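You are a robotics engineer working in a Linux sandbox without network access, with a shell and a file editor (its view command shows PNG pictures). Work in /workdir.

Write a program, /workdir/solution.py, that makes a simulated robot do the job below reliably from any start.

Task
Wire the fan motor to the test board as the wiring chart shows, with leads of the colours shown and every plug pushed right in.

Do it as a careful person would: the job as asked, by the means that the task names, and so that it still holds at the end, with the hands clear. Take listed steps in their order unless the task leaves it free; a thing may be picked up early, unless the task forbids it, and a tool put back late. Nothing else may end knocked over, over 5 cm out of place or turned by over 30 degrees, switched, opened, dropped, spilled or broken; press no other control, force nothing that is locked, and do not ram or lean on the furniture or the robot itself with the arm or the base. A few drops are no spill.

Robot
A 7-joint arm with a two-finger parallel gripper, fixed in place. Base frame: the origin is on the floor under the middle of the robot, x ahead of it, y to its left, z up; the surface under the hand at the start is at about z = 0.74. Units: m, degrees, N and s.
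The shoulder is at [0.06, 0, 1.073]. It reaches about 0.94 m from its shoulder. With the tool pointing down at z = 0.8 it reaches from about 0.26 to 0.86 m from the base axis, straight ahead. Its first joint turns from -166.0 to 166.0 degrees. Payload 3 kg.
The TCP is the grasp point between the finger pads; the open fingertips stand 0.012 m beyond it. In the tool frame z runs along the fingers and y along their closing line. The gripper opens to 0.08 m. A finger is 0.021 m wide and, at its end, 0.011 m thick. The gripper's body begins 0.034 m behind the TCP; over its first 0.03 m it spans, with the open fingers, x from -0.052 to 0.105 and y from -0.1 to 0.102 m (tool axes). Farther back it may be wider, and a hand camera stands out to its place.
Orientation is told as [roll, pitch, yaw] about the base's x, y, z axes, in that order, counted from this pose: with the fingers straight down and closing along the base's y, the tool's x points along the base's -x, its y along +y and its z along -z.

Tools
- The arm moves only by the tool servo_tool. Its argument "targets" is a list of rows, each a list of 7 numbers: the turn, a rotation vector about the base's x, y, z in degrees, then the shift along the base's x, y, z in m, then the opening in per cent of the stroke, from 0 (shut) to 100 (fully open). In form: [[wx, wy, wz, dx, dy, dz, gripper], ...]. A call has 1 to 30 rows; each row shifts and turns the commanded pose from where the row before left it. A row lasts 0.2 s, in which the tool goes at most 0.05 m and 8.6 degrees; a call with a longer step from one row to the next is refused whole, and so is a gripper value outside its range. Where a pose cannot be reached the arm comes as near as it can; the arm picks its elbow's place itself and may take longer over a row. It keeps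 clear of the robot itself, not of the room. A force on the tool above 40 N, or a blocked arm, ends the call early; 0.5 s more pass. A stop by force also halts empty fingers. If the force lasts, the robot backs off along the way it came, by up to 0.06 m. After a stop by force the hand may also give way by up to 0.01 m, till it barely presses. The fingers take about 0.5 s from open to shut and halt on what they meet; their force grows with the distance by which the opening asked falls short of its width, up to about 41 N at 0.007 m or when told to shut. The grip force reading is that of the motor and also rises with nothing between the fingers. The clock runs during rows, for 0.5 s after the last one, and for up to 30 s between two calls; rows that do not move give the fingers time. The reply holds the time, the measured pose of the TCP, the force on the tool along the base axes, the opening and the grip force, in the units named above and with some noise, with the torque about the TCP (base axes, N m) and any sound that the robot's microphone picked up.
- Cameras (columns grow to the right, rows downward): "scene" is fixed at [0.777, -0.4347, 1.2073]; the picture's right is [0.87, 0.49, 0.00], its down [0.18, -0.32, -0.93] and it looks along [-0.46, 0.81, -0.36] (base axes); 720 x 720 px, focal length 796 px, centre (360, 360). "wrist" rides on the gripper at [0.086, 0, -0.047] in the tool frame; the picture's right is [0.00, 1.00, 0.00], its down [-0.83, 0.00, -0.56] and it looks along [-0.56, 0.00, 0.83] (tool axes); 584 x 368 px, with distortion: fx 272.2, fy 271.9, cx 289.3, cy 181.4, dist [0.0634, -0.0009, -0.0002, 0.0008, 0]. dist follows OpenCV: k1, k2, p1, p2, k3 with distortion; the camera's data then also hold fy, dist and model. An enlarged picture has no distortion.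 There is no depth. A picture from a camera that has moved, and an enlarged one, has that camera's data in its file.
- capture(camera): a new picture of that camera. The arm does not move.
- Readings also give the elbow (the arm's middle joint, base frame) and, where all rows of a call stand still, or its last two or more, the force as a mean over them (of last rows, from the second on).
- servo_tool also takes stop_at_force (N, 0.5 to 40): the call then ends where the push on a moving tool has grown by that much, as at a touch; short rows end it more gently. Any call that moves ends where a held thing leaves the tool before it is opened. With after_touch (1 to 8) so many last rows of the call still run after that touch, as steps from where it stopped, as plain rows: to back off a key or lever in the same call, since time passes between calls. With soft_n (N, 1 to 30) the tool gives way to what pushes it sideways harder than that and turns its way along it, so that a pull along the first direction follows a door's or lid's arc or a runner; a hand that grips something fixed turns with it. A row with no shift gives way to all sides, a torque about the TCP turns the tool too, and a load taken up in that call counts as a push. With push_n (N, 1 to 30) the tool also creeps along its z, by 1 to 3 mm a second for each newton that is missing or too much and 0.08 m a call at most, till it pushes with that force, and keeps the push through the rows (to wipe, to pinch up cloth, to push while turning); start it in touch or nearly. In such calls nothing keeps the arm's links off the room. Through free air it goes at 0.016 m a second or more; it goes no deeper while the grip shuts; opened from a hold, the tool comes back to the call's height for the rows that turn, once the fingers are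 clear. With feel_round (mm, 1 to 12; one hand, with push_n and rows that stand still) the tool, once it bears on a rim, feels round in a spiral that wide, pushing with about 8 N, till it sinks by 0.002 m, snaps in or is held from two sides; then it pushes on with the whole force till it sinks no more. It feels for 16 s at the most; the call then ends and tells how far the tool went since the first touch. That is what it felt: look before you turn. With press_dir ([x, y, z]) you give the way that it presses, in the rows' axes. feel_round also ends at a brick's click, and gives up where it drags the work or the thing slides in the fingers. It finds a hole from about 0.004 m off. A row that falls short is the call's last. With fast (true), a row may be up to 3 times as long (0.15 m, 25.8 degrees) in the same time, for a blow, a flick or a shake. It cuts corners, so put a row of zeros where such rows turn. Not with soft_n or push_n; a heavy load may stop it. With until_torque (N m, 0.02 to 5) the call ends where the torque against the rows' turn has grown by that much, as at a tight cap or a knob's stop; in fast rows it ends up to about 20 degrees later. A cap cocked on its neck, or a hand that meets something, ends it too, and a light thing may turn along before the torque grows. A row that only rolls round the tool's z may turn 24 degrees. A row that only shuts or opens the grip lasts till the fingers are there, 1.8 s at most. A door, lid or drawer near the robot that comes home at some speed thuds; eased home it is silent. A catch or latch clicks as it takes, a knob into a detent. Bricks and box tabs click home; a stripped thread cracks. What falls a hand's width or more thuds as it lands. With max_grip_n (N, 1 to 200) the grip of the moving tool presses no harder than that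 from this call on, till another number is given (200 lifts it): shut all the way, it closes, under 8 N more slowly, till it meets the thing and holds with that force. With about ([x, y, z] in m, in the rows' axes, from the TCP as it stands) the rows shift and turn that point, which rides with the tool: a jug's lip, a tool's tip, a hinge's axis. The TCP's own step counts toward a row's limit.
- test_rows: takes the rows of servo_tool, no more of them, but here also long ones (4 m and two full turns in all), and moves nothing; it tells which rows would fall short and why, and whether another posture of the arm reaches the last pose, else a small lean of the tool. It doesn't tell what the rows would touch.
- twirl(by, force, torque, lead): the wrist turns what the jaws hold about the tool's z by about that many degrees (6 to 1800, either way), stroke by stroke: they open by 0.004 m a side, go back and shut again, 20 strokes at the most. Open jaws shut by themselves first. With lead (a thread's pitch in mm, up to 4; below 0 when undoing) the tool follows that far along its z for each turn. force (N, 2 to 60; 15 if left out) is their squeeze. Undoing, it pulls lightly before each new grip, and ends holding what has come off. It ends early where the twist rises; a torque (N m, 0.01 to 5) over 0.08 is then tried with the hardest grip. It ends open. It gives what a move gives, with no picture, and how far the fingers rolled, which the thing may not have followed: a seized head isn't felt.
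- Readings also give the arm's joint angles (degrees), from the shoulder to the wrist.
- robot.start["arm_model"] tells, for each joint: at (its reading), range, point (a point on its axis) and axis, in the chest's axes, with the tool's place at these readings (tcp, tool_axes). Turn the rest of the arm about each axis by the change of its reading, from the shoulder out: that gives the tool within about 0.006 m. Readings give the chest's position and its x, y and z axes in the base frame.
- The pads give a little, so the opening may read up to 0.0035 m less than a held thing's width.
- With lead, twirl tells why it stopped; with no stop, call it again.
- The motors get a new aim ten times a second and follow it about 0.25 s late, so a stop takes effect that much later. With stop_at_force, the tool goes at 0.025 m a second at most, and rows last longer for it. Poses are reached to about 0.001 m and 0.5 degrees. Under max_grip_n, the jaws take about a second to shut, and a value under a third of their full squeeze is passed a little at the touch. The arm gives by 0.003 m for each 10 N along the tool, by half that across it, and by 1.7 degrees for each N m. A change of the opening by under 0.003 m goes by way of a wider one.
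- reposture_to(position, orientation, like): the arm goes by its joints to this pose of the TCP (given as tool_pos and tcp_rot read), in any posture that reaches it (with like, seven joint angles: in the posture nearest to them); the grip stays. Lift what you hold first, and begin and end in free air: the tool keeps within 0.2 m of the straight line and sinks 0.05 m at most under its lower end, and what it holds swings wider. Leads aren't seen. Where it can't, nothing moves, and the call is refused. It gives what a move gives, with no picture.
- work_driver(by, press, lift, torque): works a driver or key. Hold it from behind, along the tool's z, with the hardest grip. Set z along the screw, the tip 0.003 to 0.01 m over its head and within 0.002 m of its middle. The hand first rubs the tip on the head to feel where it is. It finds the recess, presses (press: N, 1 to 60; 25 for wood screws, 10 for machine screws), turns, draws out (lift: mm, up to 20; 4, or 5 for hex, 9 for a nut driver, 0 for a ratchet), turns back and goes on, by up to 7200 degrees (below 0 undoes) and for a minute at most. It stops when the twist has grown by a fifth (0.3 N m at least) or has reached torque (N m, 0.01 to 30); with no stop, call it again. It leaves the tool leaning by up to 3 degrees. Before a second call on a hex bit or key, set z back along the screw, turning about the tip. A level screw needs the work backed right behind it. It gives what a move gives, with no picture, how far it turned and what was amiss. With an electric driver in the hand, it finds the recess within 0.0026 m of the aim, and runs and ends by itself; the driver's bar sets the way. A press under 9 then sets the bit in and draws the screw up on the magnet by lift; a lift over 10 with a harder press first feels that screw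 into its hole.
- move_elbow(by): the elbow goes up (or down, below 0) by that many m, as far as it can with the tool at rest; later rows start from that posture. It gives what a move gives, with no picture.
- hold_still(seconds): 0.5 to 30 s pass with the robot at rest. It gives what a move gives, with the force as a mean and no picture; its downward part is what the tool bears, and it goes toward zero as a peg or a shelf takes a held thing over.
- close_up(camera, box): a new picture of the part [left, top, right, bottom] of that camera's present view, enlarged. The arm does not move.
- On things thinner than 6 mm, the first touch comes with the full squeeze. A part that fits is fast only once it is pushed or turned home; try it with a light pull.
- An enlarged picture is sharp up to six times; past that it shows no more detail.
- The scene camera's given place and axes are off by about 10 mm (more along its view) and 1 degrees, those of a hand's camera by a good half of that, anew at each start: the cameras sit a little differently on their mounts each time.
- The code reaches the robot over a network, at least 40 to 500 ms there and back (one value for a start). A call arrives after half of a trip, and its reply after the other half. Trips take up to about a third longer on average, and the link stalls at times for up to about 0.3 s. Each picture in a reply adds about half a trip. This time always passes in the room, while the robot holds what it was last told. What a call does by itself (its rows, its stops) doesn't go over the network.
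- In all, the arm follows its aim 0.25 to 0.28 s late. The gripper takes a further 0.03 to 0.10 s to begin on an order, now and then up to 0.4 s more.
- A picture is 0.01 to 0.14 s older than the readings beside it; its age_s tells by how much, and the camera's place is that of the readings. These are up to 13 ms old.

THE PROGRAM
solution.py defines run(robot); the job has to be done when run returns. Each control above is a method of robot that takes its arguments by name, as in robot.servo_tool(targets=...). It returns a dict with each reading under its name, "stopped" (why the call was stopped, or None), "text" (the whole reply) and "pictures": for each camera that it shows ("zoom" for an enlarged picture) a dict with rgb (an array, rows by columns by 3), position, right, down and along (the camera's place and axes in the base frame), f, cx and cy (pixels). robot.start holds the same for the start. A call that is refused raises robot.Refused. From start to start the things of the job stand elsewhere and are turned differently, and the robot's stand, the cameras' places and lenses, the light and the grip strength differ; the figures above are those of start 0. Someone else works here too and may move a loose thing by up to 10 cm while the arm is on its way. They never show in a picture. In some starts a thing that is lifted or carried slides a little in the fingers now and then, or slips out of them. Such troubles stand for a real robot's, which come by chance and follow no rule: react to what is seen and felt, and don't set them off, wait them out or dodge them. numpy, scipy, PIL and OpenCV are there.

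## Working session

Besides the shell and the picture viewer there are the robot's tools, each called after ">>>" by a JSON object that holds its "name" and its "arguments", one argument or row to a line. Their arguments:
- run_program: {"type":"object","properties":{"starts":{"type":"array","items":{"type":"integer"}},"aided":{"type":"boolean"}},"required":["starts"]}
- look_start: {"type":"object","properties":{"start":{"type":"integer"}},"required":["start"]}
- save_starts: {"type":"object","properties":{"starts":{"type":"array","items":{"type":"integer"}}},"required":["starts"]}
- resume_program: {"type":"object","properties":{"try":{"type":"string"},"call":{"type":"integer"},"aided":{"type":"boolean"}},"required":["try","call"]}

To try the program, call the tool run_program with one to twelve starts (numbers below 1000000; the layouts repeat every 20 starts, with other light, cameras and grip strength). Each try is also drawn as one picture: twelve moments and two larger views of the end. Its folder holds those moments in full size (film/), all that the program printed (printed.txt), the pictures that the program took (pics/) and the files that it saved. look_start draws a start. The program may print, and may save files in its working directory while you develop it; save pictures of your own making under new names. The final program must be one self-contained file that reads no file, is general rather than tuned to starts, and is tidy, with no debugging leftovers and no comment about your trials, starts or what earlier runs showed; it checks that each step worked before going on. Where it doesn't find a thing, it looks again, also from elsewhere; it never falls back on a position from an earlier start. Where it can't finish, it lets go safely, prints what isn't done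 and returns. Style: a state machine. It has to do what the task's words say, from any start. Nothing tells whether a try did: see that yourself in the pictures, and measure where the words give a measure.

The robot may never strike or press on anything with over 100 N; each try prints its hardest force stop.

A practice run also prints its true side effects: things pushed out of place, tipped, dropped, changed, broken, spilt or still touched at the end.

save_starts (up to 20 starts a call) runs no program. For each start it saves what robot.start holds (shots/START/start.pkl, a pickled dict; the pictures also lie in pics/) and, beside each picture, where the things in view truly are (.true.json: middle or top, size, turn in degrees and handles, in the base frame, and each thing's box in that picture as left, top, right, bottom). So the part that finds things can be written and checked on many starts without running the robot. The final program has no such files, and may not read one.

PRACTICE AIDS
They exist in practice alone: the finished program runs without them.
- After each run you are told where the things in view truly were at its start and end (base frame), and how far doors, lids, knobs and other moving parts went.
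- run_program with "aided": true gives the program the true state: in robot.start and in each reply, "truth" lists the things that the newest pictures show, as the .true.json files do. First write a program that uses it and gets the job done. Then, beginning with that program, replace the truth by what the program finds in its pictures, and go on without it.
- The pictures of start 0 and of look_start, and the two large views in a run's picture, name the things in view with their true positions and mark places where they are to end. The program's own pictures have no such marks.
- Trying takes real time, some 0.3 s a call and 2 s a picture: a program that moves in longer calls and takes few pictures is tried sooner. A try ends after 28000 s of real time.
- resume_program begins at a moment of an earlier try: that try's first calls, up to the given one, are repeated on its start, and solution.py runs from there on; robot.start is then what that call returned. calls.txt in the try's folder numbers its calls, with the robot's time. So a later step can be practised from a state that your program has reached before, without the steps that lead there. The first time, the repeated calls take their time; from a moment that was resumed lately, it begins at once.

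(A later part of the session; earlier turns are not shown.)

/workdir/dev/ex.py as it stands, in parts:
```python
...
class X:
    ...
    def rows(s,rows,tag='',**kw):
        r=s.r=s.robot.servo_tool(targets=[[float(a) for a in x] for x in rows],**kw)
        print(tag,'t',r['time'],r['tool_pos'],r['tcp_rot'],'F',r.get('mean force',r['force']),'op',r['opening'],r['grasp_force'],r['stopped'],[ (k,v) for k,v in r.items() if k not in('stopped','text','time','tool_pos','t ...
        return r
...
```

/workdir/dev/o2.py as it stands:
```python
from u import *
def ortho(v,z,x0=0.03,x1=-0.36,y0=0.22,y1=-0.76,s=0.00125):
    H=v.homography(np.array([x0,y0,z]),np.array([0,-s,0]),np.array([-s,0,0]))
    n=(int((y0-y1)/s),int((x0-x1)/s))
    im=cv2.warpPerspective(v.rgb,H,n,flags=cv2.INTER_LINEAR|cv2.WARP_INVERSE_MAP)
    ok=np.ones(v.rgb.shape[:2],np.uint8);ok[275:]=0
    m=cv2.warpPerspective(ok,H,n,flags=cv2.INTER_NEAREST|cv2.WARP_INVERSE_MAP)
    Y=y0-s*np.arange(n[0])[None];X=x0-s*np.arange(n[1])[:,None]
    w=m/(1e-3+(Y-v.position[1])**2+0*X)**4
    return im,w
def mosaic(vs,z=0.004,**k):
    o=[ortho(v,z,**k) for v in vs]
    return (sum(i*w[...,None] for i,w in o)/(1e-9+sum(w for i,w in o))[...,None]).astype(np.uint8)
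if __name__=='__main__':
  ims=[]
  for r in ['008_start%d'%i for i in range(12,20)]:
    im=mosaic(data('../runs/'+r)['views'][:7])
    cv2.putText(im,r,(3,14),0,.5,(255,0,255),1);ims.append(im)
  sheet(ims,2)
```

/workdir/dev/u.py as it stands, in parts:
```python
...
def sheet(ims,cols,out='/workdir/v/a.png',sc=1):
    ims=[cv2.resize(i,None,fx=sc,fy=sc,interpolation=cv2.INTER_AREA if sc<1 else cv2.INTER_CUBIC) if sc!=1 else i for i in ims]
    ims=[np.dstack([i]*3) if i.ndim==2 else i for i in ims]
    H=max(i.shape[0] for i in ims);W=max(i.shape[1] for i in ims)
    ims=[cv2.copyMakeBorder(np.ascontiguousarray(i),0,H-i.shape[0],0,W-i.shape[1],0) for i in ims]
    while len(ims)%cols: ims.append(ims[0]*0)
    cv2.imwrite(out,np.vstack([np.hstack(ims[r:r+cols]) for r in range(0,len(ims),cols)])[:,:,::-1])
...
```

>>> {"name": "save_starts", "arguments": {
  "starts": [1038,1039,1040,1041,1042,1043,1044,1045,1046,1047,1048,1049,1050,1051,1052,1053,1054,1055,1056,1057]
}}

```text
shots/1038: start.pkl, pics/000_scene.true.json, pics/000_wrist.true.json
shots/1039: start.pkl, pics/000_scene.true.json, pics/000_wrist.true.json
shots/1040: start.pkl, pics/000_scene.true.json, pics/000_wrist.true.json
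shots/1041: start.pkl, pics/000_scene.true.json, pics/000_wrist.true.json
shots/1042: start.pkl, pics/000_scene.true.json, pics/000_wrist.true.json
shots/1043: start.pkl, pics/000_scene.true.json, pics/000_wrist.true.json
shots/1044: start.pkl, pics/000_scene.true.json, pics/000_wrist.true.json
shots/1045: start.pkl, pics/000_scene.true.json, pics/000_wrist.true.json
shots/1046: start.pkl, pics/000_scene.true.json, pics/000_wrist.true.json
shots/1047: start.pkl, pics/000_scene.true.json, pics/000_wrist.true.json
shots/1048: start.pkl, pics/000_scene.true.json, pics/000_wrist.true.json
shots/1049: start.pkl, pics/000_scene.true.json, pics/000_wrist.true.json
shots/1050: start.pkl, pics/000_scene.true.json, pics/000_wrist.true.json
shots/1051: start.pkl, pics/000_scene.true.json, pics/000_wrist.true.json
shots/1052: start.pkl, pics/000_scene.true.json, pics/000_wrist.true.json
shots/1053: start.pkl, pics/000_scene.true.json, pics/000_wrist.true.json
shots/1054: start.pkl, pics/000_scene.true.json, pics/000_wrist.true.json
shots/1055: start.pkl, pics/000_scene.true.json, pics/000_wrist.true.json
shots/1056: start.pkl, pics/000_scene.true.json, pics/000_wrist.true.json
shots/1057: start.pkl, pics/000_scene.true.json, pics/000_wrist.true.json
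```

>>> {"name": "save_starts", "arguments": {
  "starts": [1058,1059,1060,1061,1062,1063,1064,1065,1066,1067,1068,1069,1070,1071,1072,1073,1074,1075,1076,1077]
}}

```text
shots/1058: start.pkl, pics/000_scene.true.json, pics/000_wrist.true.json
shots/1059: start.pkl, pics/000_scene.true.json, pics/000_wrist.true.json
shots/1060: start.pkl, pics/000_scene.true.json, pics/000_wrist.true.json
shots/1061: start.pkl, pics/000_scene.true.json, pics/000_wrist.true.json
shots/1062: start.pkl, pics/000_scene.true.json, pics/000_wrist.true.json
shots/1063: start.pkl, pics/000_scene.true.json, pics/000_wrist.true.json
shots/1064: start.pkl, pics/000_scene.true.json, pics/000_wrist.true.json
shots/1065: start.pkl, pics/000_scene.true.json, pics/000_wrist.true.json
shots/1066: start.pkl, pics/000_scene.true.json, pics/000_wrist.true.json
shots/1067: start.pkl, pics/000_scene.true.json, pics/000_wrist.true.json
shots/1068: start.pkl, pics/000_scene.true.json, pics/000_wrist.true.json
shots/1069: start.pkl, pics/000_scene.true.json, pics/000_wrist.true.json
shots/1070: start.pkl, pics/000_scene.true.json, pics/000_wrist.true.json
shots/1071: start.pkl, pics/000_scene.true.json, pics/000_wrist.true.json
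shots/1072: start.pkl, pics/000_scene.true.json, pics/000_wrist.true.json
shots/1073: start.pkl, pics/000_scene.true.json, pics/000_wrist.true.json
shots/1074: start.pkl, pics/000_scene.true.json, pics/000_wrist.true.json
shots/1075: start.pkl, pics/000_scene.true.json, pics/000_wrist.true.json
shots/1076: start.pkl, pics/000_scene.true.json, pics/000_wrist.true.json
shots/1077: start.pkl, pics/000_scene.true.json, pics/000_wrist.true.json
```

>>> {"name": "save_starts", "arguments": {
  "starts": [1078,1079,1080,1081,1082,1083,1084,1085,1086,1087,1088,1089,1090,1091,1092,1093,1094,1095,1096,1097]
}}

```text
shots/1078: start.pkl, pics/000_scene.true.json, pics/000_wrist.true.json
shots/1079: start.pkl, pics/000_scene.true.json, pics/000_wrist.true.json
shots/1080: start.pkl, pics/000_scene.true.json, pics/000_wrist.true.json
shots/1081: start.pkl, pics/000_scene.true.json, pics/000_wrist.true.json
shots/1082: start.pkl, pics/000_scene.true.json, pics/000_wrist.true.json
shots/1083: start.pkl, pics/000_scene.true.json, pics/000_wrist.true.json
shots/1084: start.pkl, pics/000_scene.true.json, pics/000_wrist.true.json
shots/1085: start.pkl, pics/000_scene.true.json, pics/000_wrist.true.json
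shots/1086: start.pkl, pics/000_scene.true.json, pics/000_wrist.true.json
shots/1087: start.pkl, pics/000_scene.true.json, pics/000_wrist.true.json
shots/1088: start.pkl, pics/000_scene.true.json, pics/000_wrist.true.json
shots/1089: start.pkl, pics/000_scene.true.json, pics/000_wrist.true.json
shots/1090: start.pkl, pics/000_scene.true.json, pics/000_wrist.true.json
shots/1091: start.pkl, pics/000_scene.true.json, pics/000_wrist.true.json
shots/1092: start.pkl, pics/000_scene.true.json, pics/000_wrist.true.json
shots/1093: start.pkl, pics/000_scene.true.json, pics/000_wrist.true.json
shots/1094: start.pkl, pics/000_scene.true.json, pics/000_wrist.true.json
shots/1095: start.pkl, pics/000_scene.true.json, pics/000_wrist.true.json
shots/1096: start.pkl, pics/000_scene.true.json, pics/000_wrist.true.json
shots/1097: start.pkl, pics/000_scene.true.json, pics/000_wrist.true.json
```

```bash
cd /workdir; dev/r <<'E'
from o2 import *
ims=[];rows=[]
for n in [175,174]+list(range(1000,1098)):
    w=cv2.imread('/workdir/shots/%d/pics/000_wrist.png'%n)[:,:,::-1]
    rows.append((n,w))
    i=cv2.resize(w,(146,92),interpolation=cv2.INTER_AREA).copy(); cv2.putText(i,str(n),(2,88),0,.45,(255,0,255),1); ims.append(i)
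sheet(ims,10)
E
```

```text
(no output)
```

View /workdir/v/a.png

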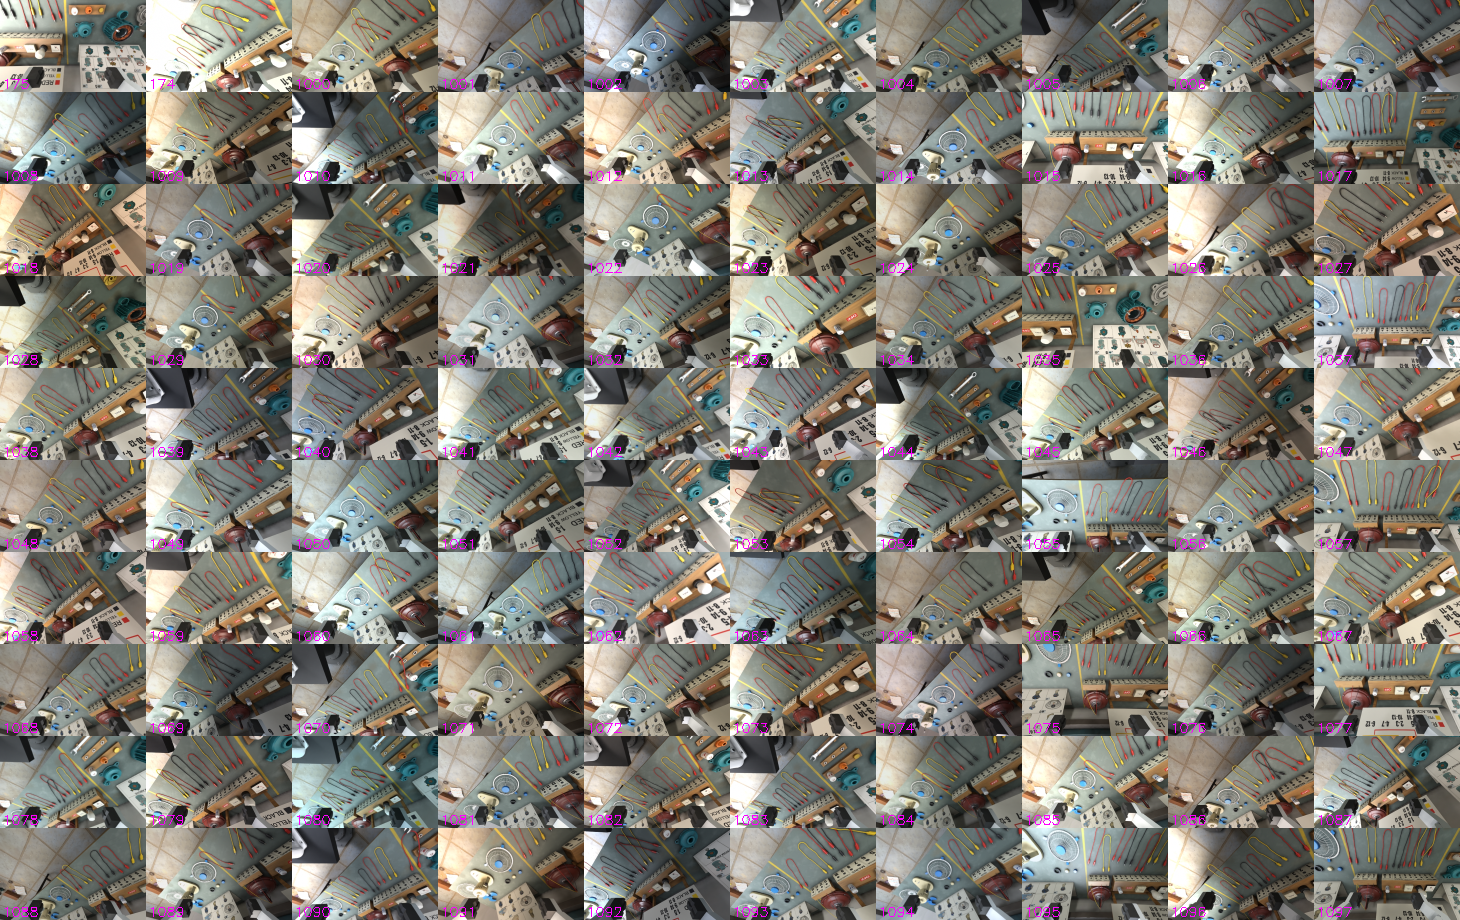

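```bash
cd /workdir; cat src/*.py dev/hook.py > solution.py; python3 -c "import ast;ast.parse(open('solution.py').read())"; cat src/*.py | awk 'length>120'
```

```text
(no output)
```

>>> {"name": "run_program", "arguments": {
  "starts": [175,1015,1077,1033,1011,1060,1085,1026,1002,1008,1005,1053]
}}

```text
start 175: the program ran to its end; ended at 2186 s after 1086 calls; force stops 0; side effects: none; picture: runs/030_start175/film.png
truly, at the start (base frame, m): red test lead middle [0.347, 0.133, 0.742]; red plug middle [0.47, 0.182, 0.746], turned -77.0 degrees; red plug middle [0.479, 0.143, 0.746], turned -77.0 degrees; yellow test lead middle [0.324, 0.058, 0.742]; yellow plug middle [0.455, 0.076, 0.746], turned -91.0 degrees; yellow plug middle [0.455, 0.036, 0.746], turned -91.0 degrees; red test lead middle [0.395, 0.006, 0.742]; red plug middle [0.527, 0.017, 0.746], turned -94.0 degrees; red plug middle [0.524, -0.023, 0.746], turned -94.0 degrees; black test lead middle [0.335, -0.083, 0.742]; black plug middle [0.468, -0.075, 0.746], turned -95.0 degrees; black plug middle [0.464, -0.115, 0.746], turned -95.0 degrees; red test lead middle [0.313, -0.15, 0.742]; red plug middle [0.445, -0.163, 0.746], turned -104.0 degrees; red plug middle [0.435, -0.202, 0.746], turned -104.0 degrees; yellow test lead middle [0.396, -0.251, 0.742]
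truly, at the end (base frame, m): red test lead middle [0.442, 0.101, 0.767]; red plug middle [0.565, 0.096, 0.785], turned 90.0 degrees; red plug middle [0.565, 0.133, 0.785], turned -90.0 degrees; yellow test lead middle [0.456, -0.215, 0.761]; yellow plug middle [0.565, -0.126, 0.785], turned -90.0 degrees; yellow plug middle [0.565, -0.353, 0.785], turned -90.0 degrees; red test lead middle [0.446, 0.005, 0.76]; red plug middle [0.565, -0.052, 0.785], turned -90.0 degrees; red plug middle [0.565, 0.059, 0.785], turned 90.0 degrees; black test lead middle [0.443, -0.169, 0.758]; black plug middle [0.565, -0.089, 0.785], turned -90.0 degrees; black plug middle [0.565, -0.242, 0.785], turned -90.0 degrees; red test lead middle [0.46, -0.147, 0.76]; red plug middle [0.565, -0.015, 0.785], turned -90.0 degrees; red plug middle [0.565, -0.279, 0.785], turned -90.0 degrees; yellow test lead middle [0.447, -0.21, 0.762]

start 1015: the program ran to its end; ended at 1630 s after 855 calls; force stops 2, the hardest at 56 N; side effects: none; picture: runs/030_start1015/film.png
truly, at the start (base frame, m): red test lead middle [0.347, 0.133, 0.742]; red plug middle [0.47, 0.182, 0.746], turned -77.0 degrees; red plug middle [0.479, 0.143, 0.746], turned -77.0 degrees; yellow test lead middle [0.324, 0.058, 0.742]; yellow plug middle [0.455, 0.076, 0.746], turned -91.0 degrees; yellow plug middle [0.455, 0.036, 0.746], turned -91.0 degrees; red test lead middle [0.395, 0.006, 0.742]; red plug middle [0.527, 0.017, 0.746], turned -94.0 degrees; red plug middle [0.524, -0.023, 0.746], turned -94.0 degrees; black test lead middle [0.335, -0.083, 0.742]; black plug middle [0.468, -0.075, 0.746], turned -95.0 degrees; black plug middle [0.464, -0.115, 0.746], turned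 -95.0 degrees; red test lead middle [0.313, -0.15, 0.742]; red plug middle [0.445, -0.163, 0.746], turned -104.0 degrees; red plug middle [0.435, -0.202, 0.746], turned -104.0 degrees; yellow test lead middle [0.396, -0.251, 0.742]
truly, at the end (base frame, m): red test lead middle [0.445, 0.105, 0.762]; red plug middle [0.565, 0.022, 0.785], turned -90.0 degrees; red plug middle [0.565, 0.17, 0.785], turned 89.0 degrees; yellow test lead middle [0.451, -0.23, 0.774]; yellow plug middle [0.565, -0.353, 0.785], turned 90.0 degrees; yellow plug middle [0.565, -0.126, 0.785], turned -90.0 degrees; red test lead middle [0.458, -0.157, 0.773]; red plug middle [0.565, -0.015, 0.785], turned -90.0 degrees; red plug middle [0.565, -0.279, 0.785], turned -90.0 degrees; black test lead middle [0.447, -0.158, 0.763]; black plug middle [0.565, -0.242, 0.785], turned -90.0 degrees; black plug middle [0.565, -0.089, 0.785], turned 90.0 degrees; red test lead middle [0.439, 0.126, 0.763]; red plug middle [0.565, 0.133, 0.785], turned -90.0 degrees; red plug middle [0.565, 0.096, 0.785], turned -90.0 degrees; yellow test lead middle [0.461, -0.217, 0.763]

start 1077: the program ran to its end; ended at 1573 s after 913 calls; force stops 0; side effects: none; picture: runs/030_start1077/film.png
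truly, at the start (base frame, m): red test lead middle [0.339, 0.141, 0.743]; red plug middle [0.47, 0.163, 0.746], turned -89.0 degrees; red plug middle [0.47, 0.123, 0.746], turned -89.0 degrees; yellow test lead middle [0.417, 0.112, 0.752]; yellow plug middle [0.541, 0.135, 0.746], turned -79.0 degrees; yellow plug middle [0.548, 0.096, 0.746], turned -79.0 degrees; red test lead middle [0.418, 0.046, 0.742]; red plug middle [0.55, 0.058, 0.746], turned -93.0 degrees; red plug middle [0.547, 0.018, 0.746], turned -93.0 degrees; black test lead middle [0.429, -0.016, 0.742]; black plug middle [0.562, -0.014, 0.746], turned -98.0 degrees; black plug middle [0.556, -0.054, 0.746], turned -98.0 degrees; red test lead middle [0.441, -0.107, 0.742]; red plug middle [0.573, -0.102, 0.746], turned -97.0 degrees; red plug middle [0.569, -0.142, 0.746], turned -97.0 degrees; yellow test lead middle [0.387, -0.189, 0.742]
truly, at the end (base frame, m): red test lead middle [0.494, 0.174, 0.762]; red plug middle [0.615, 0.146, 0.785], turned -90.0 degrees; red plug middle [0.615, 0.183, 0.785], turned -64.0 degrees; yellow test lead middle [0.506, -0.179, 0.766]; yellow plug middle [0.615, -0.303, 0.785], turned -90.0 degrees; yellow plug middle [0.615, -0.076, 0.785], turned 90.0 degrees; red test lead middle [0.523, -0.094, 0.763]; red plug middle [0.615, -0.229, 0.785], turned -90.0 degrees; red plug middle [0.615, 0.035, 0.785], turned -90.0 degrees; black test lead middle [0.495, -0.13, 0.756]; black plug middle [0.615, -0.039, 0.785], turned -90.0 degrees; black plug middle [0.615, -0.192, 0.785], turned -90.0 degrees; red test lead middle [0.496, 0.148, 0.763]; red plug middle [0.615, 0.072, 0.785], turned -90.0 degrees; red plug middle [0.615, 0.22, 0.785], turned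 90.0 degrees; yellow test lead middle [0.503, -0.174, 0.759]

start 1033: the program ran to its end; ended at 1709 s after 983 calls; force stops 0; side effects: none; picture: runs/030_start1033/film.png
truly, at the start (base frame, m): red test lead middle [0.184, 0.447, 0.742]; red plug middle [0.275, 0.542, 0.746], turned -52.0 degrees; red plug middle [0.3, 0.511, 0.746], turned -52.0 degrees; yellow test lead middle [0.303, 0.292, 0.744]; yellow plug middle [0.304, 0.42, 0.746], turned -17.0 degrees; yellow plug middle [0.346, 0.422, 0.746], turned -9.0 degrees; red test lead middle [0.324, 0.288, 0.743]; red plug middle [0.402, 0.387, 0.746], turned -51.0 degrees; red plug middle [0.434, 0.37, 0.746], turned -44.0 degrees; black test lead middle [0.361, 0.214, 0.742]; black plug middle [0.432, 0.326, 0.746], turned -41.0 degrees; black plug middle [0.463, 0.3, 0.746], turned -41.0 degrees; red test lead middle [0.324, 0.15, 0.743]; red plug middle [0.392, 0.264, 0.746], turned -38.0 degrees; red plug middle [0.423, 0.239, 0.746], turned -39.0 degrees; yellow test lead middle [0.446, 0.174, 0.742]
truly, at the end (base frame, m): red test lead middle [0.274, 0.421, 0.756]; red plug middle [0.341, 0.529, 0.785], turned -45.0 degrees; red plug middle [0.367, 0.503, 0.785], turned -45.0 degrees; yellow test lead middle [0.528, 0.188, 0.766]; yellow plug middle [0.524, 0.346, 0.785], turned 136.0 degrees; yellow plug middle [0.685, 0.185, 0.785], turned -45.0 degrees; red test lead middle [0.348, 0.346, 0.761]; red plug middle [0.394, 0.477, 0.785], turned -45.0 degrees; red plug middle [0.472, 0.398, 0.785], turned -45.0 degrees; black test lead middle [0.471, 0.233, 0.76]; black plug middle [0.606, 0.264, 0.785], turned 135.0 degrees; black plug middle [0.498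, 0.372, 0.785], turned -45.0 degrees; red test lead middle [0.467, 0.256, 0.767]; red plug middle [0.633, 0.238, 0.785], turned -45.0 degrees; red plug middle [0.446, 0.424, 0.785], turned 135.0 degrees; yellow test lead middle [0.517, 0.185, 0.76]

start 1011: the program ran to its end; ended at 1336 s after 786 calls; force stops 0; side effects: none; picture: runs/030_start1011/film.png
truly, at the start (base frame, m): red test lead middle [0.121, 0.426, 0.742]; red plug middle [0.217, 0.517, 0.746], turned -55.0 degrees; red plug middle [0.24, 0.484, 0.746], turned -55.0 degrees; yellow test lead middle [0.222, 0.36, 0.742]; yellow plug middle [0.293, 0.473, 0.746], turned -41.0 degrees; yellow plug middle [0.323, 0.447, 0.746], turned -41.0 degrees; red test lead middle [0.268, 0.296, 0.742]; red plug middle [0.334, 0.411, 0.746], turned -39.0 degrees; red plug middle [0.365, 0.386, 0.746], turned -39.0 degrees; black test lead middle [0.34, 0.248, 0.742]; black plug middle [0.405, 0.364, 0.746], turned -37.0 degrees; black plug middle [0.437, 0.34, 0.746], turned -37.0 degrees; red test lead middle [0.334, 0.163, 0.742]; red plug middle [0.413, 0.27, 0.746], turned -45.0 degrees; red plug middle [0.44, 0.241, 0.746], turned -45.0 degrees; yellow test lead middle [0.4, 0.122, 0.742]
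truly, at the end (base frame, m): red test lead middle [0.237, 0.458, 0.756]; red plug middle [0.306, 0.565, 0.785], turned -45.0 degrees; red plug middle [0.332, 0.538, 0.785], turned -45.0 degrees; yellow test lead middle [0.49, 0.225, 0.765]; yellow plug middle [0.65, 0.221, 0.785], turned -44.0 degrees; yellow plug middle [0.489, 0.381, 0.785], turned 135.0 degrees; red test lead middle [0.305, 0.39, 0.758]; red plug middle [0.358, 0.512, 0.785], turned -45.0 degrees; red plug middle [0.437, 0.434, 0.785], turned -45.0 degrees; black test lead middle [0.43, 0.275, 0.76]; black plug middle [0.571, 0.299, 0.785], turned -45.0 degrees; black plug middle [0.463, 0.407, 0.785], turned 135.0 degrees; red test lead middle [0.247, 0.45, 0.758]; red plug middle [0.28, 0.591, 0.785], turned -45.0 degrees; red plug middle [0.384, 0.486, 0.785], turned -45.0 degrees; yellow test lead middle [0.481, 0.221, 0.762]

start 1060: the program ran to its end; ended at 1857 s after 923 calls; force stops 0; side effects: none; picture: runs/030_start1060/film.png
truly, at the start (base frame, m): red test lead middle [0.235, 0.388, 0.743]; red plug middle [0.251, 0.514, 0.746], turned -23.0 degrees; red plug middle [0.294, 0.512, 0.746], turned -20.0 degrees; yellow test lead middle [0.254, 0.372, 0.743]; yellow plug middle [0.333, 0.48, 0.746], turned -45.0 degrees; yellow plug middle [0.36, 0.451, 0.746], turned -44.0 degrees; red test lead middle [0.329, 0.287, 0.742]; red plug middle [0.381, 0.41, 0.746], turned -32.0 degrees; red plug middle [0.415, 0.389, 0.746], turned -32.0 degrees; black test lead middle [0.336, 0.199, 0.742]; black plug middle [0.399, 0.316, 0.746], turned -37.0 degrees; black plug middle [0.431, 0.292, 0.746], turned -37.0 degrees; red test lead middle [0.447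, 0.137, 0.744]; red plug middle [0.489, 0.261, 0.746], turned -32.0 degrees; red plug middle [0.527, 0.246, 0.746], turned -32.0 degrees; yellow test lead middle [0.431, 0.093, 0.743]
truly, at the end (base frame, m): red test lead middle [0.298, 0.417, 0.758]; red plug middle [0.341, 0.529, 0.785], turned -46.0 degrees; red plug middle [0.367, 0.503, 0.785], turned 134.0 degrees; yellow test lead middle [0.525, 0.189, 0.759]; yellow plug middle [0.685, 0.185, 0.785], turned 135.0 degrees; yellow plug middle [0.524, 0.346, 0.785], turned -46.0 degrees; red test lead middle [0.341, 0.356, 0.755]; red plug middle [0.393, 0.477, 0.785], turned -45.0 degrees; red plug middle [0.472, 0.398, 0.785], turned -45.0 degrees; black test lead middle [0.464, 0.233, 0.758]; black plug middle [0.498, 0.372, 0.785], turned -45.0 degrees; black plug middle [0.606, 0.264, 0.785], turned -45.0 degrees; red test lead middle [0.305, 0.404, 0.761]; red plug middle [0.42, 0.451, 0.785], turned 135.0 degrees; red plug middle [0.315, 0.555, 0.785], turned 135.0 degrees; yellow test lead middle [0.52, 0.182, 0.757]

start 1085: the program ran to its end; ended at 1626 s after 792 calls; force stops 0; side effects: none; picture: runs/030_start1085/film.png
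truly, at the start (base frame, m): red test lead middle [0.217, 0.61, 0.742]; red plug middle [0.298, 0.715, 0.746], turned -46.0 degrees; red plug middle [0.325, 0.686, 0.746], turned -46.0 degrees; yellow test lead middle [0.298, 0.524, 0.743]; yellow plug middle [0.379, 0.632, 0.746], turned -43.0 degrees; yellow plug middle [0.385, 0.616, 0.746], turned -34.0 degrees; red test lead middle [0.336, 0.495, 0.743]; red plug middle [0.434, 0.576, 0.746], turned -63.0 degrees; red plug middle [0.459, 0.555, 0.746], turned -60.0 degrees; black test lead middle [0.392, 0.403, 0.742]; black plug middle [0.472, 0.509, 0.746], turned -45.0 degrees; black plug middle [0.5, 0.48, 0.746], turned -46.0 degrees; red test lead middle [0.407, 0.337, 0.742]; red plug middle [0.504, 0.428, 0.746], turned -55.0 degrees; red plug middle [0.526, 0.395, 0.746], turned -55.0 degrees; yellow test lead middle [0.464, 0.288, 0.742]
truly, at the end (base frame, m): red test lead middle [0.33, 0.585, 0.761]; red plug middle [0.35, 0.732, 0.785], turned -45.0 degrees; red plug middle [0.455, 0.628, 0.785], turned -46.0 degrees; yellow test lead middle [0.552, 0.37, 0.773]; yellow plug middle [0.72, 0.362, 0.785], turned 134.0 degrees; yellow plug middle [0.56, 0.523, 0.785], turned -45.0 degrees; red test lead middle [0.504, 0.427, 0.772]; red plug middle [0.481, 0.601, 0.785], turned -45.0 degrees; red plug middle [0.668, 0.415, 0.785], turned -45.0 degrees; black test lead middle [0.498, 0.417, 0.763]; black plug middle [0.641, 0.441, 0.785], turned -45.0 degrees; black plug middle [0.533, 0.549, 0.785], turned 135.0 degrees; red test lead middle [0.29, 0.679, 0.77]; red plug middle [0.403, 0.68, 0.785], turned -45.0 degrees; red plug middle [0.376, 0.706, 0.785], turned -45.0 degrees; yellow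 test lead middle [0.551, 0.386, 0.763]

start 1026: the program ran to its end; ended at 1798 s after 982 calls; force stops 0; side effects: none; picture: runs/030_start1026/film.png
truly, at the start (base frame, m): red test lead middle [0.238, 0.35, 0.742]; red plug middle [0.299, 0.468, 0.746], turned -36.0 degrees; red plug middle [0.331, 0.444, 0.746], turned -36.0 degrees; yellow test lead middle [0.312, 0.336, 0.742]; yellow plug middle [0.391, 0.442, 0.746], turned -45.0 degrees; yellow plug middle [0.419, 0.414, 0.746], turned -45.0 degrees; red test lead middle [0.407, 0.262, 0.742]; red plug middle [0.445, 0.389, 0.746], turned -25.0 degrees; red plug middle [0.482, 0.372, 0.746], turned -29.0 degrees; black test lead middle [0.453, 0.199, 0.744]; black plug middle [0.513, 0.31, 0.746], turned 160.0 degrees; black plug middle [0.545, 0.295, 0.746], turned 137.0 degrees; red test lead middle [0.449, 0.164, 0.742]; red plug middle [0.543, 0.257, 0.746], turned -54.0 degrees; red plug middle [0.566, 0.225, 0.746], turned -54.0 degrees; yellow test lead middle [0.522, 0.061, 0.742]
truly, at the end (base frame, m): red test lead middle [0.344, 0.42, 0.757]; red plug middle [0.412, 0.529, 0.785], turned -44.0 degrees; red plug middle [0.438, 0.503, 0.785], turned -44.0 degrees; yellow test lead middle [0.6, 0.192, 0.765]; yellow plug middle [0.595, 0.346, 0.785], turned 48.0 degrees; yellow plug middle [0.756, 0.185, 0.785], turned -45.0 degrees; red test lead middle [0.532, 0.257, 0.759]; red plug middle [0.517, 0.424, 0.785], turned -44.0 degrees; red plug middle [0.703, 0.238, 0.785], turned -45.0 degrees; black test lead middle [0.567, 0.307, 0.775]; black plug middle [0.569, 0.372, 0.785], turned -30.0 degrees; black plug middle [0.677, 0.264, 0.785], turned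 -45.0 degrees; red test lead middle [0.426, 0.346, 0.763]; red plug middle [0.543, 0.398, 0.785], turned 136.0 degrees; red plug middle [0.464, 0.477, 0.785], turned -44.0 degrees; yellow test lead middle [0.593, 0.177, 0.756]

start 1002: the program ran to its end; ended at 1492 s after 838 calls; force stops 0; side effects: none; picture: runs/030_start1002/film.png
truly, at the start (base frame, m): red test lead middle [0.109, 0.603, 0.742]; red plug middle [0.196, 0.706, 0.746], turned -55.0 degrees; red plug middle [0.218, 0.673, 0.746], turned -55.0 degrees; yellow test lead middle [0.169, 0.517, 0.742]; yellow plug middle [0.232, 0.633, 0.746], turned -37.0 degrees; yellow plug middle [0.264, 0.609, 0.746], turned -37.0 degrees; red test lead middle [0.247, 0.456, 0.742]; red plug middle [0.329, 0.561, 0.746], turned -47.0 degrees; red plug middle [0.356, 0.531, 0.746], turned -47.0 degrees; black test lead middle [0.322, 0.364, 0.742]; black plug middle [0.372, 0.486, 0.746], turned -31.0 degrees; black plug middle [0.407, 0.466, 0.746], turned -35.0 degrees; red test lead middle [0.317, 0.308, 0.743]; red plug middle [0.406, 0.41, 0.746], turned -43.0 degrees; red plug middle [0.424, 0.379, 0.746], turned -46.0 degrees; yellow test lead middle [0.344, 0.198, 0.742]
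truly, at the end (base frame, m): red test lead middle [0.219, 0.559, 0.767]; red plug middle [0.349, 0.592, 0.785], turned -73.0 degrees; red plug middle [0.244, 0.697, 0.785], turned -45.0 degrees; yellow test lead middle [0.456, 0.318, 0.764]; yellow plug middle [0.588, 0.353, 0.785], turned 136.0 degrees; yellow plug middle [0.48, 0.461, 0.785], turned -45.0 degrees; red test lead middle [0.278, 0.489, 0.754]; red plug middle [0.323, 0.618, 0.785], turned -45.0 degrees; red plug middle [0.401, 0.54, 0.785], turned -45.0 degrees; black test lead middle [0.394, 0.375, 0.756]; black plug middle [0.428, 0.514, 0.785], turned -45.0 degrees; black plug middle [0.536, 0.405, 0.785], turned -45.0 degrees; red test lead middle [0.389, 0.399, 0.763]; red plug middle [0.375, 0.566, 0.785], turned -45.0 degrees; red plug middle [0.562, 0.379, 0.785], turned -45.0 degrees; yellow test lead middle [0.459, 0.326, 0.763]

start 1008: the program ran to its end; ended at 2678 s after 1727 calls; force stops 0; side effects: none; picture: runs/030_start1008/film.png
truly, at the start (base frame, m): red test lead middle [0.254, 0.54, 0.742]; red plug middle [0.359, 0.622, 0.746], turned -61.0 degrees; red plug middle [0.378, 0.587, 0.746], turned -61.0 degrees; yellow test lead middle [0.332, 0.46, 0.742]; yellow plug middle [0.433, 0.547, 0.746], turned -58.0 degrees; yellow plug middle [0.454, 0.513, 0.746], turned -58.0 degrees; red test lead middle [0.431, 0.383, 0.742]; red plug middle [0.494, 0.498, 0.746], turned -36.0 degrees; red plug middle [0.527, 0.475, 0.746], turned -36.0 degrees; black test lead middle [0.462, 0.325, 0.742]; black plug middle [0.543, 0.431, 0.746], turned -47.0 degrees; black plug middle [0.571, 0.401, 0.746], turned -47.0 degrees; red test lead middle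 [0.555, 0.294, 0.742]; red plug middle [0.631, 0.403, 0.746], turned -43.0 degrees; red plug middle [0.66, 0.376, 0.746], turned -44.0 degrees; yellow test lead middle [0.546, 0.16, 0.742]
truly, at the end (base frame, m): red test lead middle [0.373, 0.535, 0.763]; red plug middle [0.473, 0.609, 0.785], turned 135.0 degrees; red plug middle [0.447, 0.635, 0.785], turned -45.0 degrees; yellow test lead middle [0.624, 0.295, 0.76]; yellow plug middle [0.63, 0.451, 0.785], turned -45.0 degrees; yellow plug middle [0.791, 0.291, 0.785], turned -45.0 degrees; red test lead middle [0.45, 0.456, 0.757]; red plug middle [0.5, 0.583, 0.785], turned -45.0 degrees; red plug middle [0.578, 0.504, 0.785], turned -45.0 degrees; black test lead middle [0.733, 0.348, 0.799]; black plug middle [0.604, 0.478, 0.785], turned -45.0 degrees; black plug middle [0.898, 0.323, 0.748], turned -174.0 degrees; red test lead middle [0.382, 0.53, 0.768]; red plug middle [0.525, 0.556, 0.785], turned -45.0 degrees; red plug middle [0.421, 0.661, 0.785], turned 135.0 degrees; yellow test lead middle [0.615, 0.305, 0.774]
Not done: the black lead from socket 8 to socket 11.

start 1005: the program ran to its end; ended at 1418 s after 779 calls; force stops 0; side effects: none; picture: runs/030_start1005/film.png
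truly, at the start (base frame, m): red test lead middle [0.217, 0.61, 0.742]; red plug middle [0.298, 0.715, 0.746], turned -46.0 degrees; red plug middle [0.325, 0.686, 0.746], turned -46.0 degrees; yellow test lead middle [0.298, 0.524, 0.743]; yellow plug middle [0.379, 0.632, 0.746], turned -43.0 degrees; yellow plug middle [0.385, 0.616, 0.746], turned -34.0 degrees; red test lead middle [0.336, 0.495, 0.743]; red plug middle [0.434, 0.576, 0.746], turned -63.0 degrees; red plug middle [0.459, 0.555, 0.746], turned -60.0 degrees; black test lead middle [0.392, 0.403, 0.742]; black plug middle [0.472, 0.509, 0.746], turned -45.0 degrees; black plug middle [0.5, 0.48, 0.746], turned -46.0 degrees; red test lead middle [0.407, 0.337, 0.742]; red plug middle [0.504, 0.428, 0.746], turned -55.0 degrees; red plug middle [0.526, 0.395, 0.746], turned -55.0 degrees; yellow test lead middle [0.464, 0.288, 0.742]
truly, at the end (base frame, m): red test lead middle [0.316, 0.593, 0.759]; red plug middle [0.35, 0.732, 0.785], turned -45.0 degrees; red plug middle [0.455, 0.628, 0.785], turned -45.0 degrees; yellow test lead middle [0.553, 0.37, 0.773]; yellow plug middle [0.72, 0.362, 0.785], turned 135.0 degrees; yellow plug middle [0.56, 0.523, 0.785], turned -45.0 degrees; red test lead middle [0.506, 0.424, 0.771]; red plug middle [0.481, 0.601, 0.785], turned -45.0 degrees; red plug middle [0.668, 0.415, 0.785], turned -45.0 degrees; black test lead middle [0.497, 0.417, 0.762]; black plug middle [0.642, 0.441, 0.785], turned -45.0 degrees; black plug middle [0.533, 0.549, 0.785], turned 134.0 degrees; red test lead middle [0.303, 0.603, 0.756]; red plug middle [0.376, 0.706, 0.785], turned -45.0 degrees; red plug middle [0.403, 0.68, 0.785], turned -45.0 degrees; yellow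 test lead middle [0.551, 0.386, 0.763]

start 1053: the program ran to its end; ended at 1775 s after 837 calls; force stops 0; side effects: none; picture: runs/030_start1053/film.png
truly, at the start (base frame, m): red test lead middle [0.184, 0.447, 0.742]; red plug middle [0.275, 0.542, 0.746], turned -52.0 degrees; red plug middle [0.3, 0.511, 0.746], turned -52.0 degrees; yellow test lead middle [0.303, 0.292, 0.744]; yellow plug middle [0.304, 0.42, 0.746], turned -17.0 degrees; yellow plug middle [0.346, 0.422, 0.746], turned -9.0 degrees; red test lead middle [0.324, 0.288, 0.743]; red plug middle [0.402, 0.387, 0.746], turned -51.0 degrees; red plug middle [0.434, 0.37, 0.746], turned -44.0 degrees; black test lead middle [0.361, 0.214, 0.742]; black plug middle [0.432, 0.326, 0.746], turned -41.0 degrees; black plug middle [0.463, 0.3, 0.746], turned -41.0 degrees; red test lead middle [0.324, 0.15, 0.743]; red plug middle [0.392, 0.264, 0.746], turned -38.0 degrees; red plug middle [0.423, 0.239, 0.746], turned -39.0 degrees; yellow test lead middle [0.446, 0.174, 0.742]
truly, at the end (base frame, m): red test lead middle [0.275, 0.421, 0.756]; red plug middle [0.341, 0.529, 0.785], turned -45.0 degrees; red plug middle [0.367, 0.503, 0.785], turned -45.0 degrees; yellow test lead middle [0.537, 0.177, 0.765]; yellow plug middle [0.685, 0.185, 0.785], turned 124.0 degrees; yellow plug middle [0.524, 0.346, 0.785], turned 135.0 degrees; red test lead middle [0.353, 0.345, 0.758]; red plug middle [0.394, 0.477, 0.785], turned -45.0 degrees; red plug middle [0.472, 0.398, 0.785], turned -45.0 degrees; black test lead middle [0.471, 0.23, 0.76]; black plug middle [0.606, 0.264, 0.785], turned 135.0 degrees; black plug middle [0.498, 0.372, 0.785], turned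 -45.0 degrees; red test lead middle [0.461, 0.255, 0.767]; red plug middle [0.446, 0.424, 0.785], turned -45.0 degrees; red plug middle [0.633, 0.238, 0.785], turned -45.0 degrees; yellow test lead middle [0.519, 0.186, 0.758]
```

```bash
cd /workdir; python3 dev/sm.py -b runs/030_start1008 | sed 's/entry \[[^]]*\]//; s/UNWIND \[[^]]*\] \[[^|]*/UNW/g' | cut -c1-260; grep -B6 -A3 HARD runs/030_start1015/log.txt | cut -c1-200
```

```text
##### runs/030_start1008 == 205 withdraw t=2675 real=2945 45
24  red [-96 -21 6] yaw -16 -> (2, 3) cost 0.00 gap 0.024 [0 -6 -16] [-99.6 -20.4 14.5]   land 2 [-130. -172.    6.] -8  F d-0.6S d1.6S  ends [ 5.1 99.  99. ]  B3(-134,-188,6;-53)
81  black [-91 -289 6] yaw -2 -> (8, 11) cost 0.00 gap 0.024 [0 -6 -2] [-94.8 -289.4 14.5]   land 11 [-134. -272.    6.] 9  F d-0.1S d0.4S  B8(-139,-257,6;33)
91  black [-140 -258 6] yaw 34 -> (8, 11) cost 0.02 gap 0.024 [0 -6 34] [-142.8 -259.5 14.5]   F d-0.6S d1.1S
119  yellow [-86 -89 6] yaw -14 -> (9, 14) cost 1.73 gap 0.027 [0 -6 -6] [-89.7 -88.1 14.5]  | the hand met something on its way down. | The plug has come out of socket 8.  ends []  B8(-12,-259,45;0)?
123  black [-13 -412 45] yaw 0 -> (8, 11) cost 0.70 gap 0.024 [0 -6 -0] [-21.3 -412 53.4]  plug in 0.7 | is no longer where it was.  ends []  B8(-12,-259,45;0)?
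126  black [-13 -412 45] yaw 0 -> (8, 11) cost 2.30 gap 0.024 [0 -6 -0] [-21.3 -412 53.4]  plug in 2.3 | heard pop | heard thud | slipped from the fingers.
143  yellow [-129 -418 6] yaw -15 -> (9, 14) cost 0.60 gap 0.024 [0 -6 -15] [-131.9 -416.8 14.5]   F d-1.5S d1.5S
152  yellow [-129 -418 6] yaw -15 -> (9, 14) cost 0.60 gap 0.024 [0 -6 -15] [-131.9 -416.8 14.5]  | NOPLUG.
166  yellow [-129 -418 6] yaw -15 -> (9, 14) cost 0.60 gap 0.024 [0 -6 -15] [-131.9 -416.8 14.5]  | NOPLUG.  SHORT  SHORT
168  yellow [-129 -418 6] yaw -15 -> (9, 14) cost 0.60 gap 0.024 [0 -6 -15] [-131.9 -416.8 14.5]  | NOPLUG.
178  yellow [-129 -418 6] yaw -15 -> (9, 14) cost 0.60 gap 0.024 [0 -6 -15] [-131.9 -416.8 14.5]  | NOPLUG.  SHORT  SHORT  SHORT
180  yellow [-129 -418 6] yaw -15 -> (9, 14) cost 0.60 gap 0.024 [0 -6 -15] [-131.9 -416.8 14.5]  | NOPLUG.  SHORT
182  yellow [-129 -418 6] yaw -15 -> (9, 14) cost 0.60 gap 0.024 [0 -6 -15] [-131.9 -416.8 14.5]  | NOPLUG.  SHORT  SHORT
184  yellow [-129 -418 6] yaw -15 -> (9, 14) cost 0.60 gap 0.024 [0 -6 -15] [-131.9 -416.8 14.5]  | NOPLUG.  SHORT
186  yellow [-129 -418 6] yaw -15 -> (9, 14) cost 0.60 gap 0.024 [0 -6 -15] [-131.9 -416.8 14.5]  | NOPLUG.
188  yellow [-129 -418 6] yaw -15 -> (9, 14) cost 0.60 gap 0.024 [0 -6 -15] [-131.9 -416.8 14.5]  | NOPLUG.  SHORT  SHORT
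190  yellow [-129 -418 6] yaw -15 -> (9, 14) cost 0.60 gap 0.024 [0 -6 -15] [-131.9 -416.8 14.5]  | NOPLUG.
192  yellow [-129 -418 6] yaw -15 -> (9, 14) cost 0.60 gap 0.024 [0 -6 -15] [-131.9 -416.8 14.5]  | NOPLUG.  SHORT  SHORT
194  yellow [-129 -418 6] yaw -15 -> (9, 14) cost 0.60 gap 0.024 [0 -6 -15] [-131.9 -416.8 14.5]  | NOPLUG.  SHORT
196  yellow [-129 -418 6] yaw -15 -> (9, 14) cost 0.60 gap 0.024 [0 -6 -15] [-131.9 -416.8 14.5]  | NOPLUG.
END 12 1r0.7(-0.6) 2r0.7(-1.1) 3r0.8(-1.0) 4r0.8(-1.1) 5r0.7(-1.3) 6r0.7(-1.4) 7r0.8(-1.1) 9y0.7(-0.8) 10y0.7(-0.5) 12r0.6(-1.0) 13y0.6(-1.4) 14y0.5(-1.4) | Not done: the black lead from socket 8 to socket 11.
   t754 p [-126.6 -138.5  103.5] aim-p [-2.2  4.2  1.5] [-0.  -6.2 -0.9] F [-0.2  0.7 -0.1] op 0.08 0.0  
== 83 reach t=754 real=701
   t757 p [-125.5 -136.5   76.3] aim-p [-3.3  2.2  1.7] [-0.3 -6.2 -1. ] F [ 0.2 -0.  -0. ] op 0.0 32.7  
   t759 p [-130.8 -134.9   29.8] aim-p [-1.4  2.9 -0.1] [-0.3 -6.2 -0.9] F [0.4 0.1 0.5] op 0.0 32.5  
   t760 p [-130.9 -134.9   29.9] aim-p [-1.3  2.9 -0.2] [-0.3 -6.2 -0.9] F [ 0.1  0.2 -0.3] op 0.0239 0.1  
   t762 p [-129.  -134.2   30. ] aim-p [-1.7  2.6 -0.3] [-0.3 -6.2 -1. ] F [0.7 0.2 0.1] op 0.0239 0.1  
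!! HARD 15: the force on the tool passed its limit at 40 N (the readings 
   t766 p [-128.6 -134.4   14.2] aim-p [0. 0. 0.] [-0.2 -6.2 -0.9] F [ 0.3 -0.9  0.6] op 0.0239 0.0  stopped in row 15: the force on the tool passed its limit at 40 N (the
   t767 p [-127.3 -132.6   13.8] aim-p [0. 0. 0.] [-0.3 -6.2 -0.9] F [ 1.  -0.5 -0.5] op 0.0239 0.1  stopped in row 3: the force on the tool changed by as much as was aske
== 84 take t=767 real=709
--
   t1137 p [-207.6  -83.7   14.1] aim-p [-1.3  1.4 -0.1] [-0.  -0.3  0.1] F [2.7 0.9 0.7] op 0.021 0.0  
   t1140 p [-208.8  -84.1   62. ] aim-p [-0.1  1.8 -2. ] [-0.  -0.2  0.1] F [-0.1  0.4  0.5] op 0.0224 0.1  
   t1141 p [-208.1  -85.4   63.7] aim-p [-0.7  1.3 -1.7] [-0.  -0.2  0.2] F [ 0.8 -0.2 -0.5] op 0.0224 0.0  
   t1144 p [-205.8  -87.1  107.1] aim-p [-3.  3. -0.] [ 0.  -0.4  0. ] F [ 5.2  1.1 -1.9] op 0.0226 0.0  stopped in row 10: the force on the tool changed by as much as was ask
   t1145 p [-206.3  -86.4  109. ] aim-p [-2.5  2.3  1. ] [ 0.  -0.6 -0.1] F [ 7.6  1.8 -3.1] op 0.0226 0.2  
== 124 survey t=1145 real=1044
!! HARD 4: the force on the tool passed its limit at 56 N (the readings a
   t1147 p [-191.1  -20.7  145. ] aim-p [0. 0. 0.] [-0.   7.1 -1.2] F [11.7 -2.  -6.8] op 0.0269 0.0  stopped in row 4: the force on the tool passed its limit at 56 N (the 
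    r0.71(-121,-34,6;-27) r0.64(-147,-68,6;-46)
== 125 choose t=1162 real=1061
```

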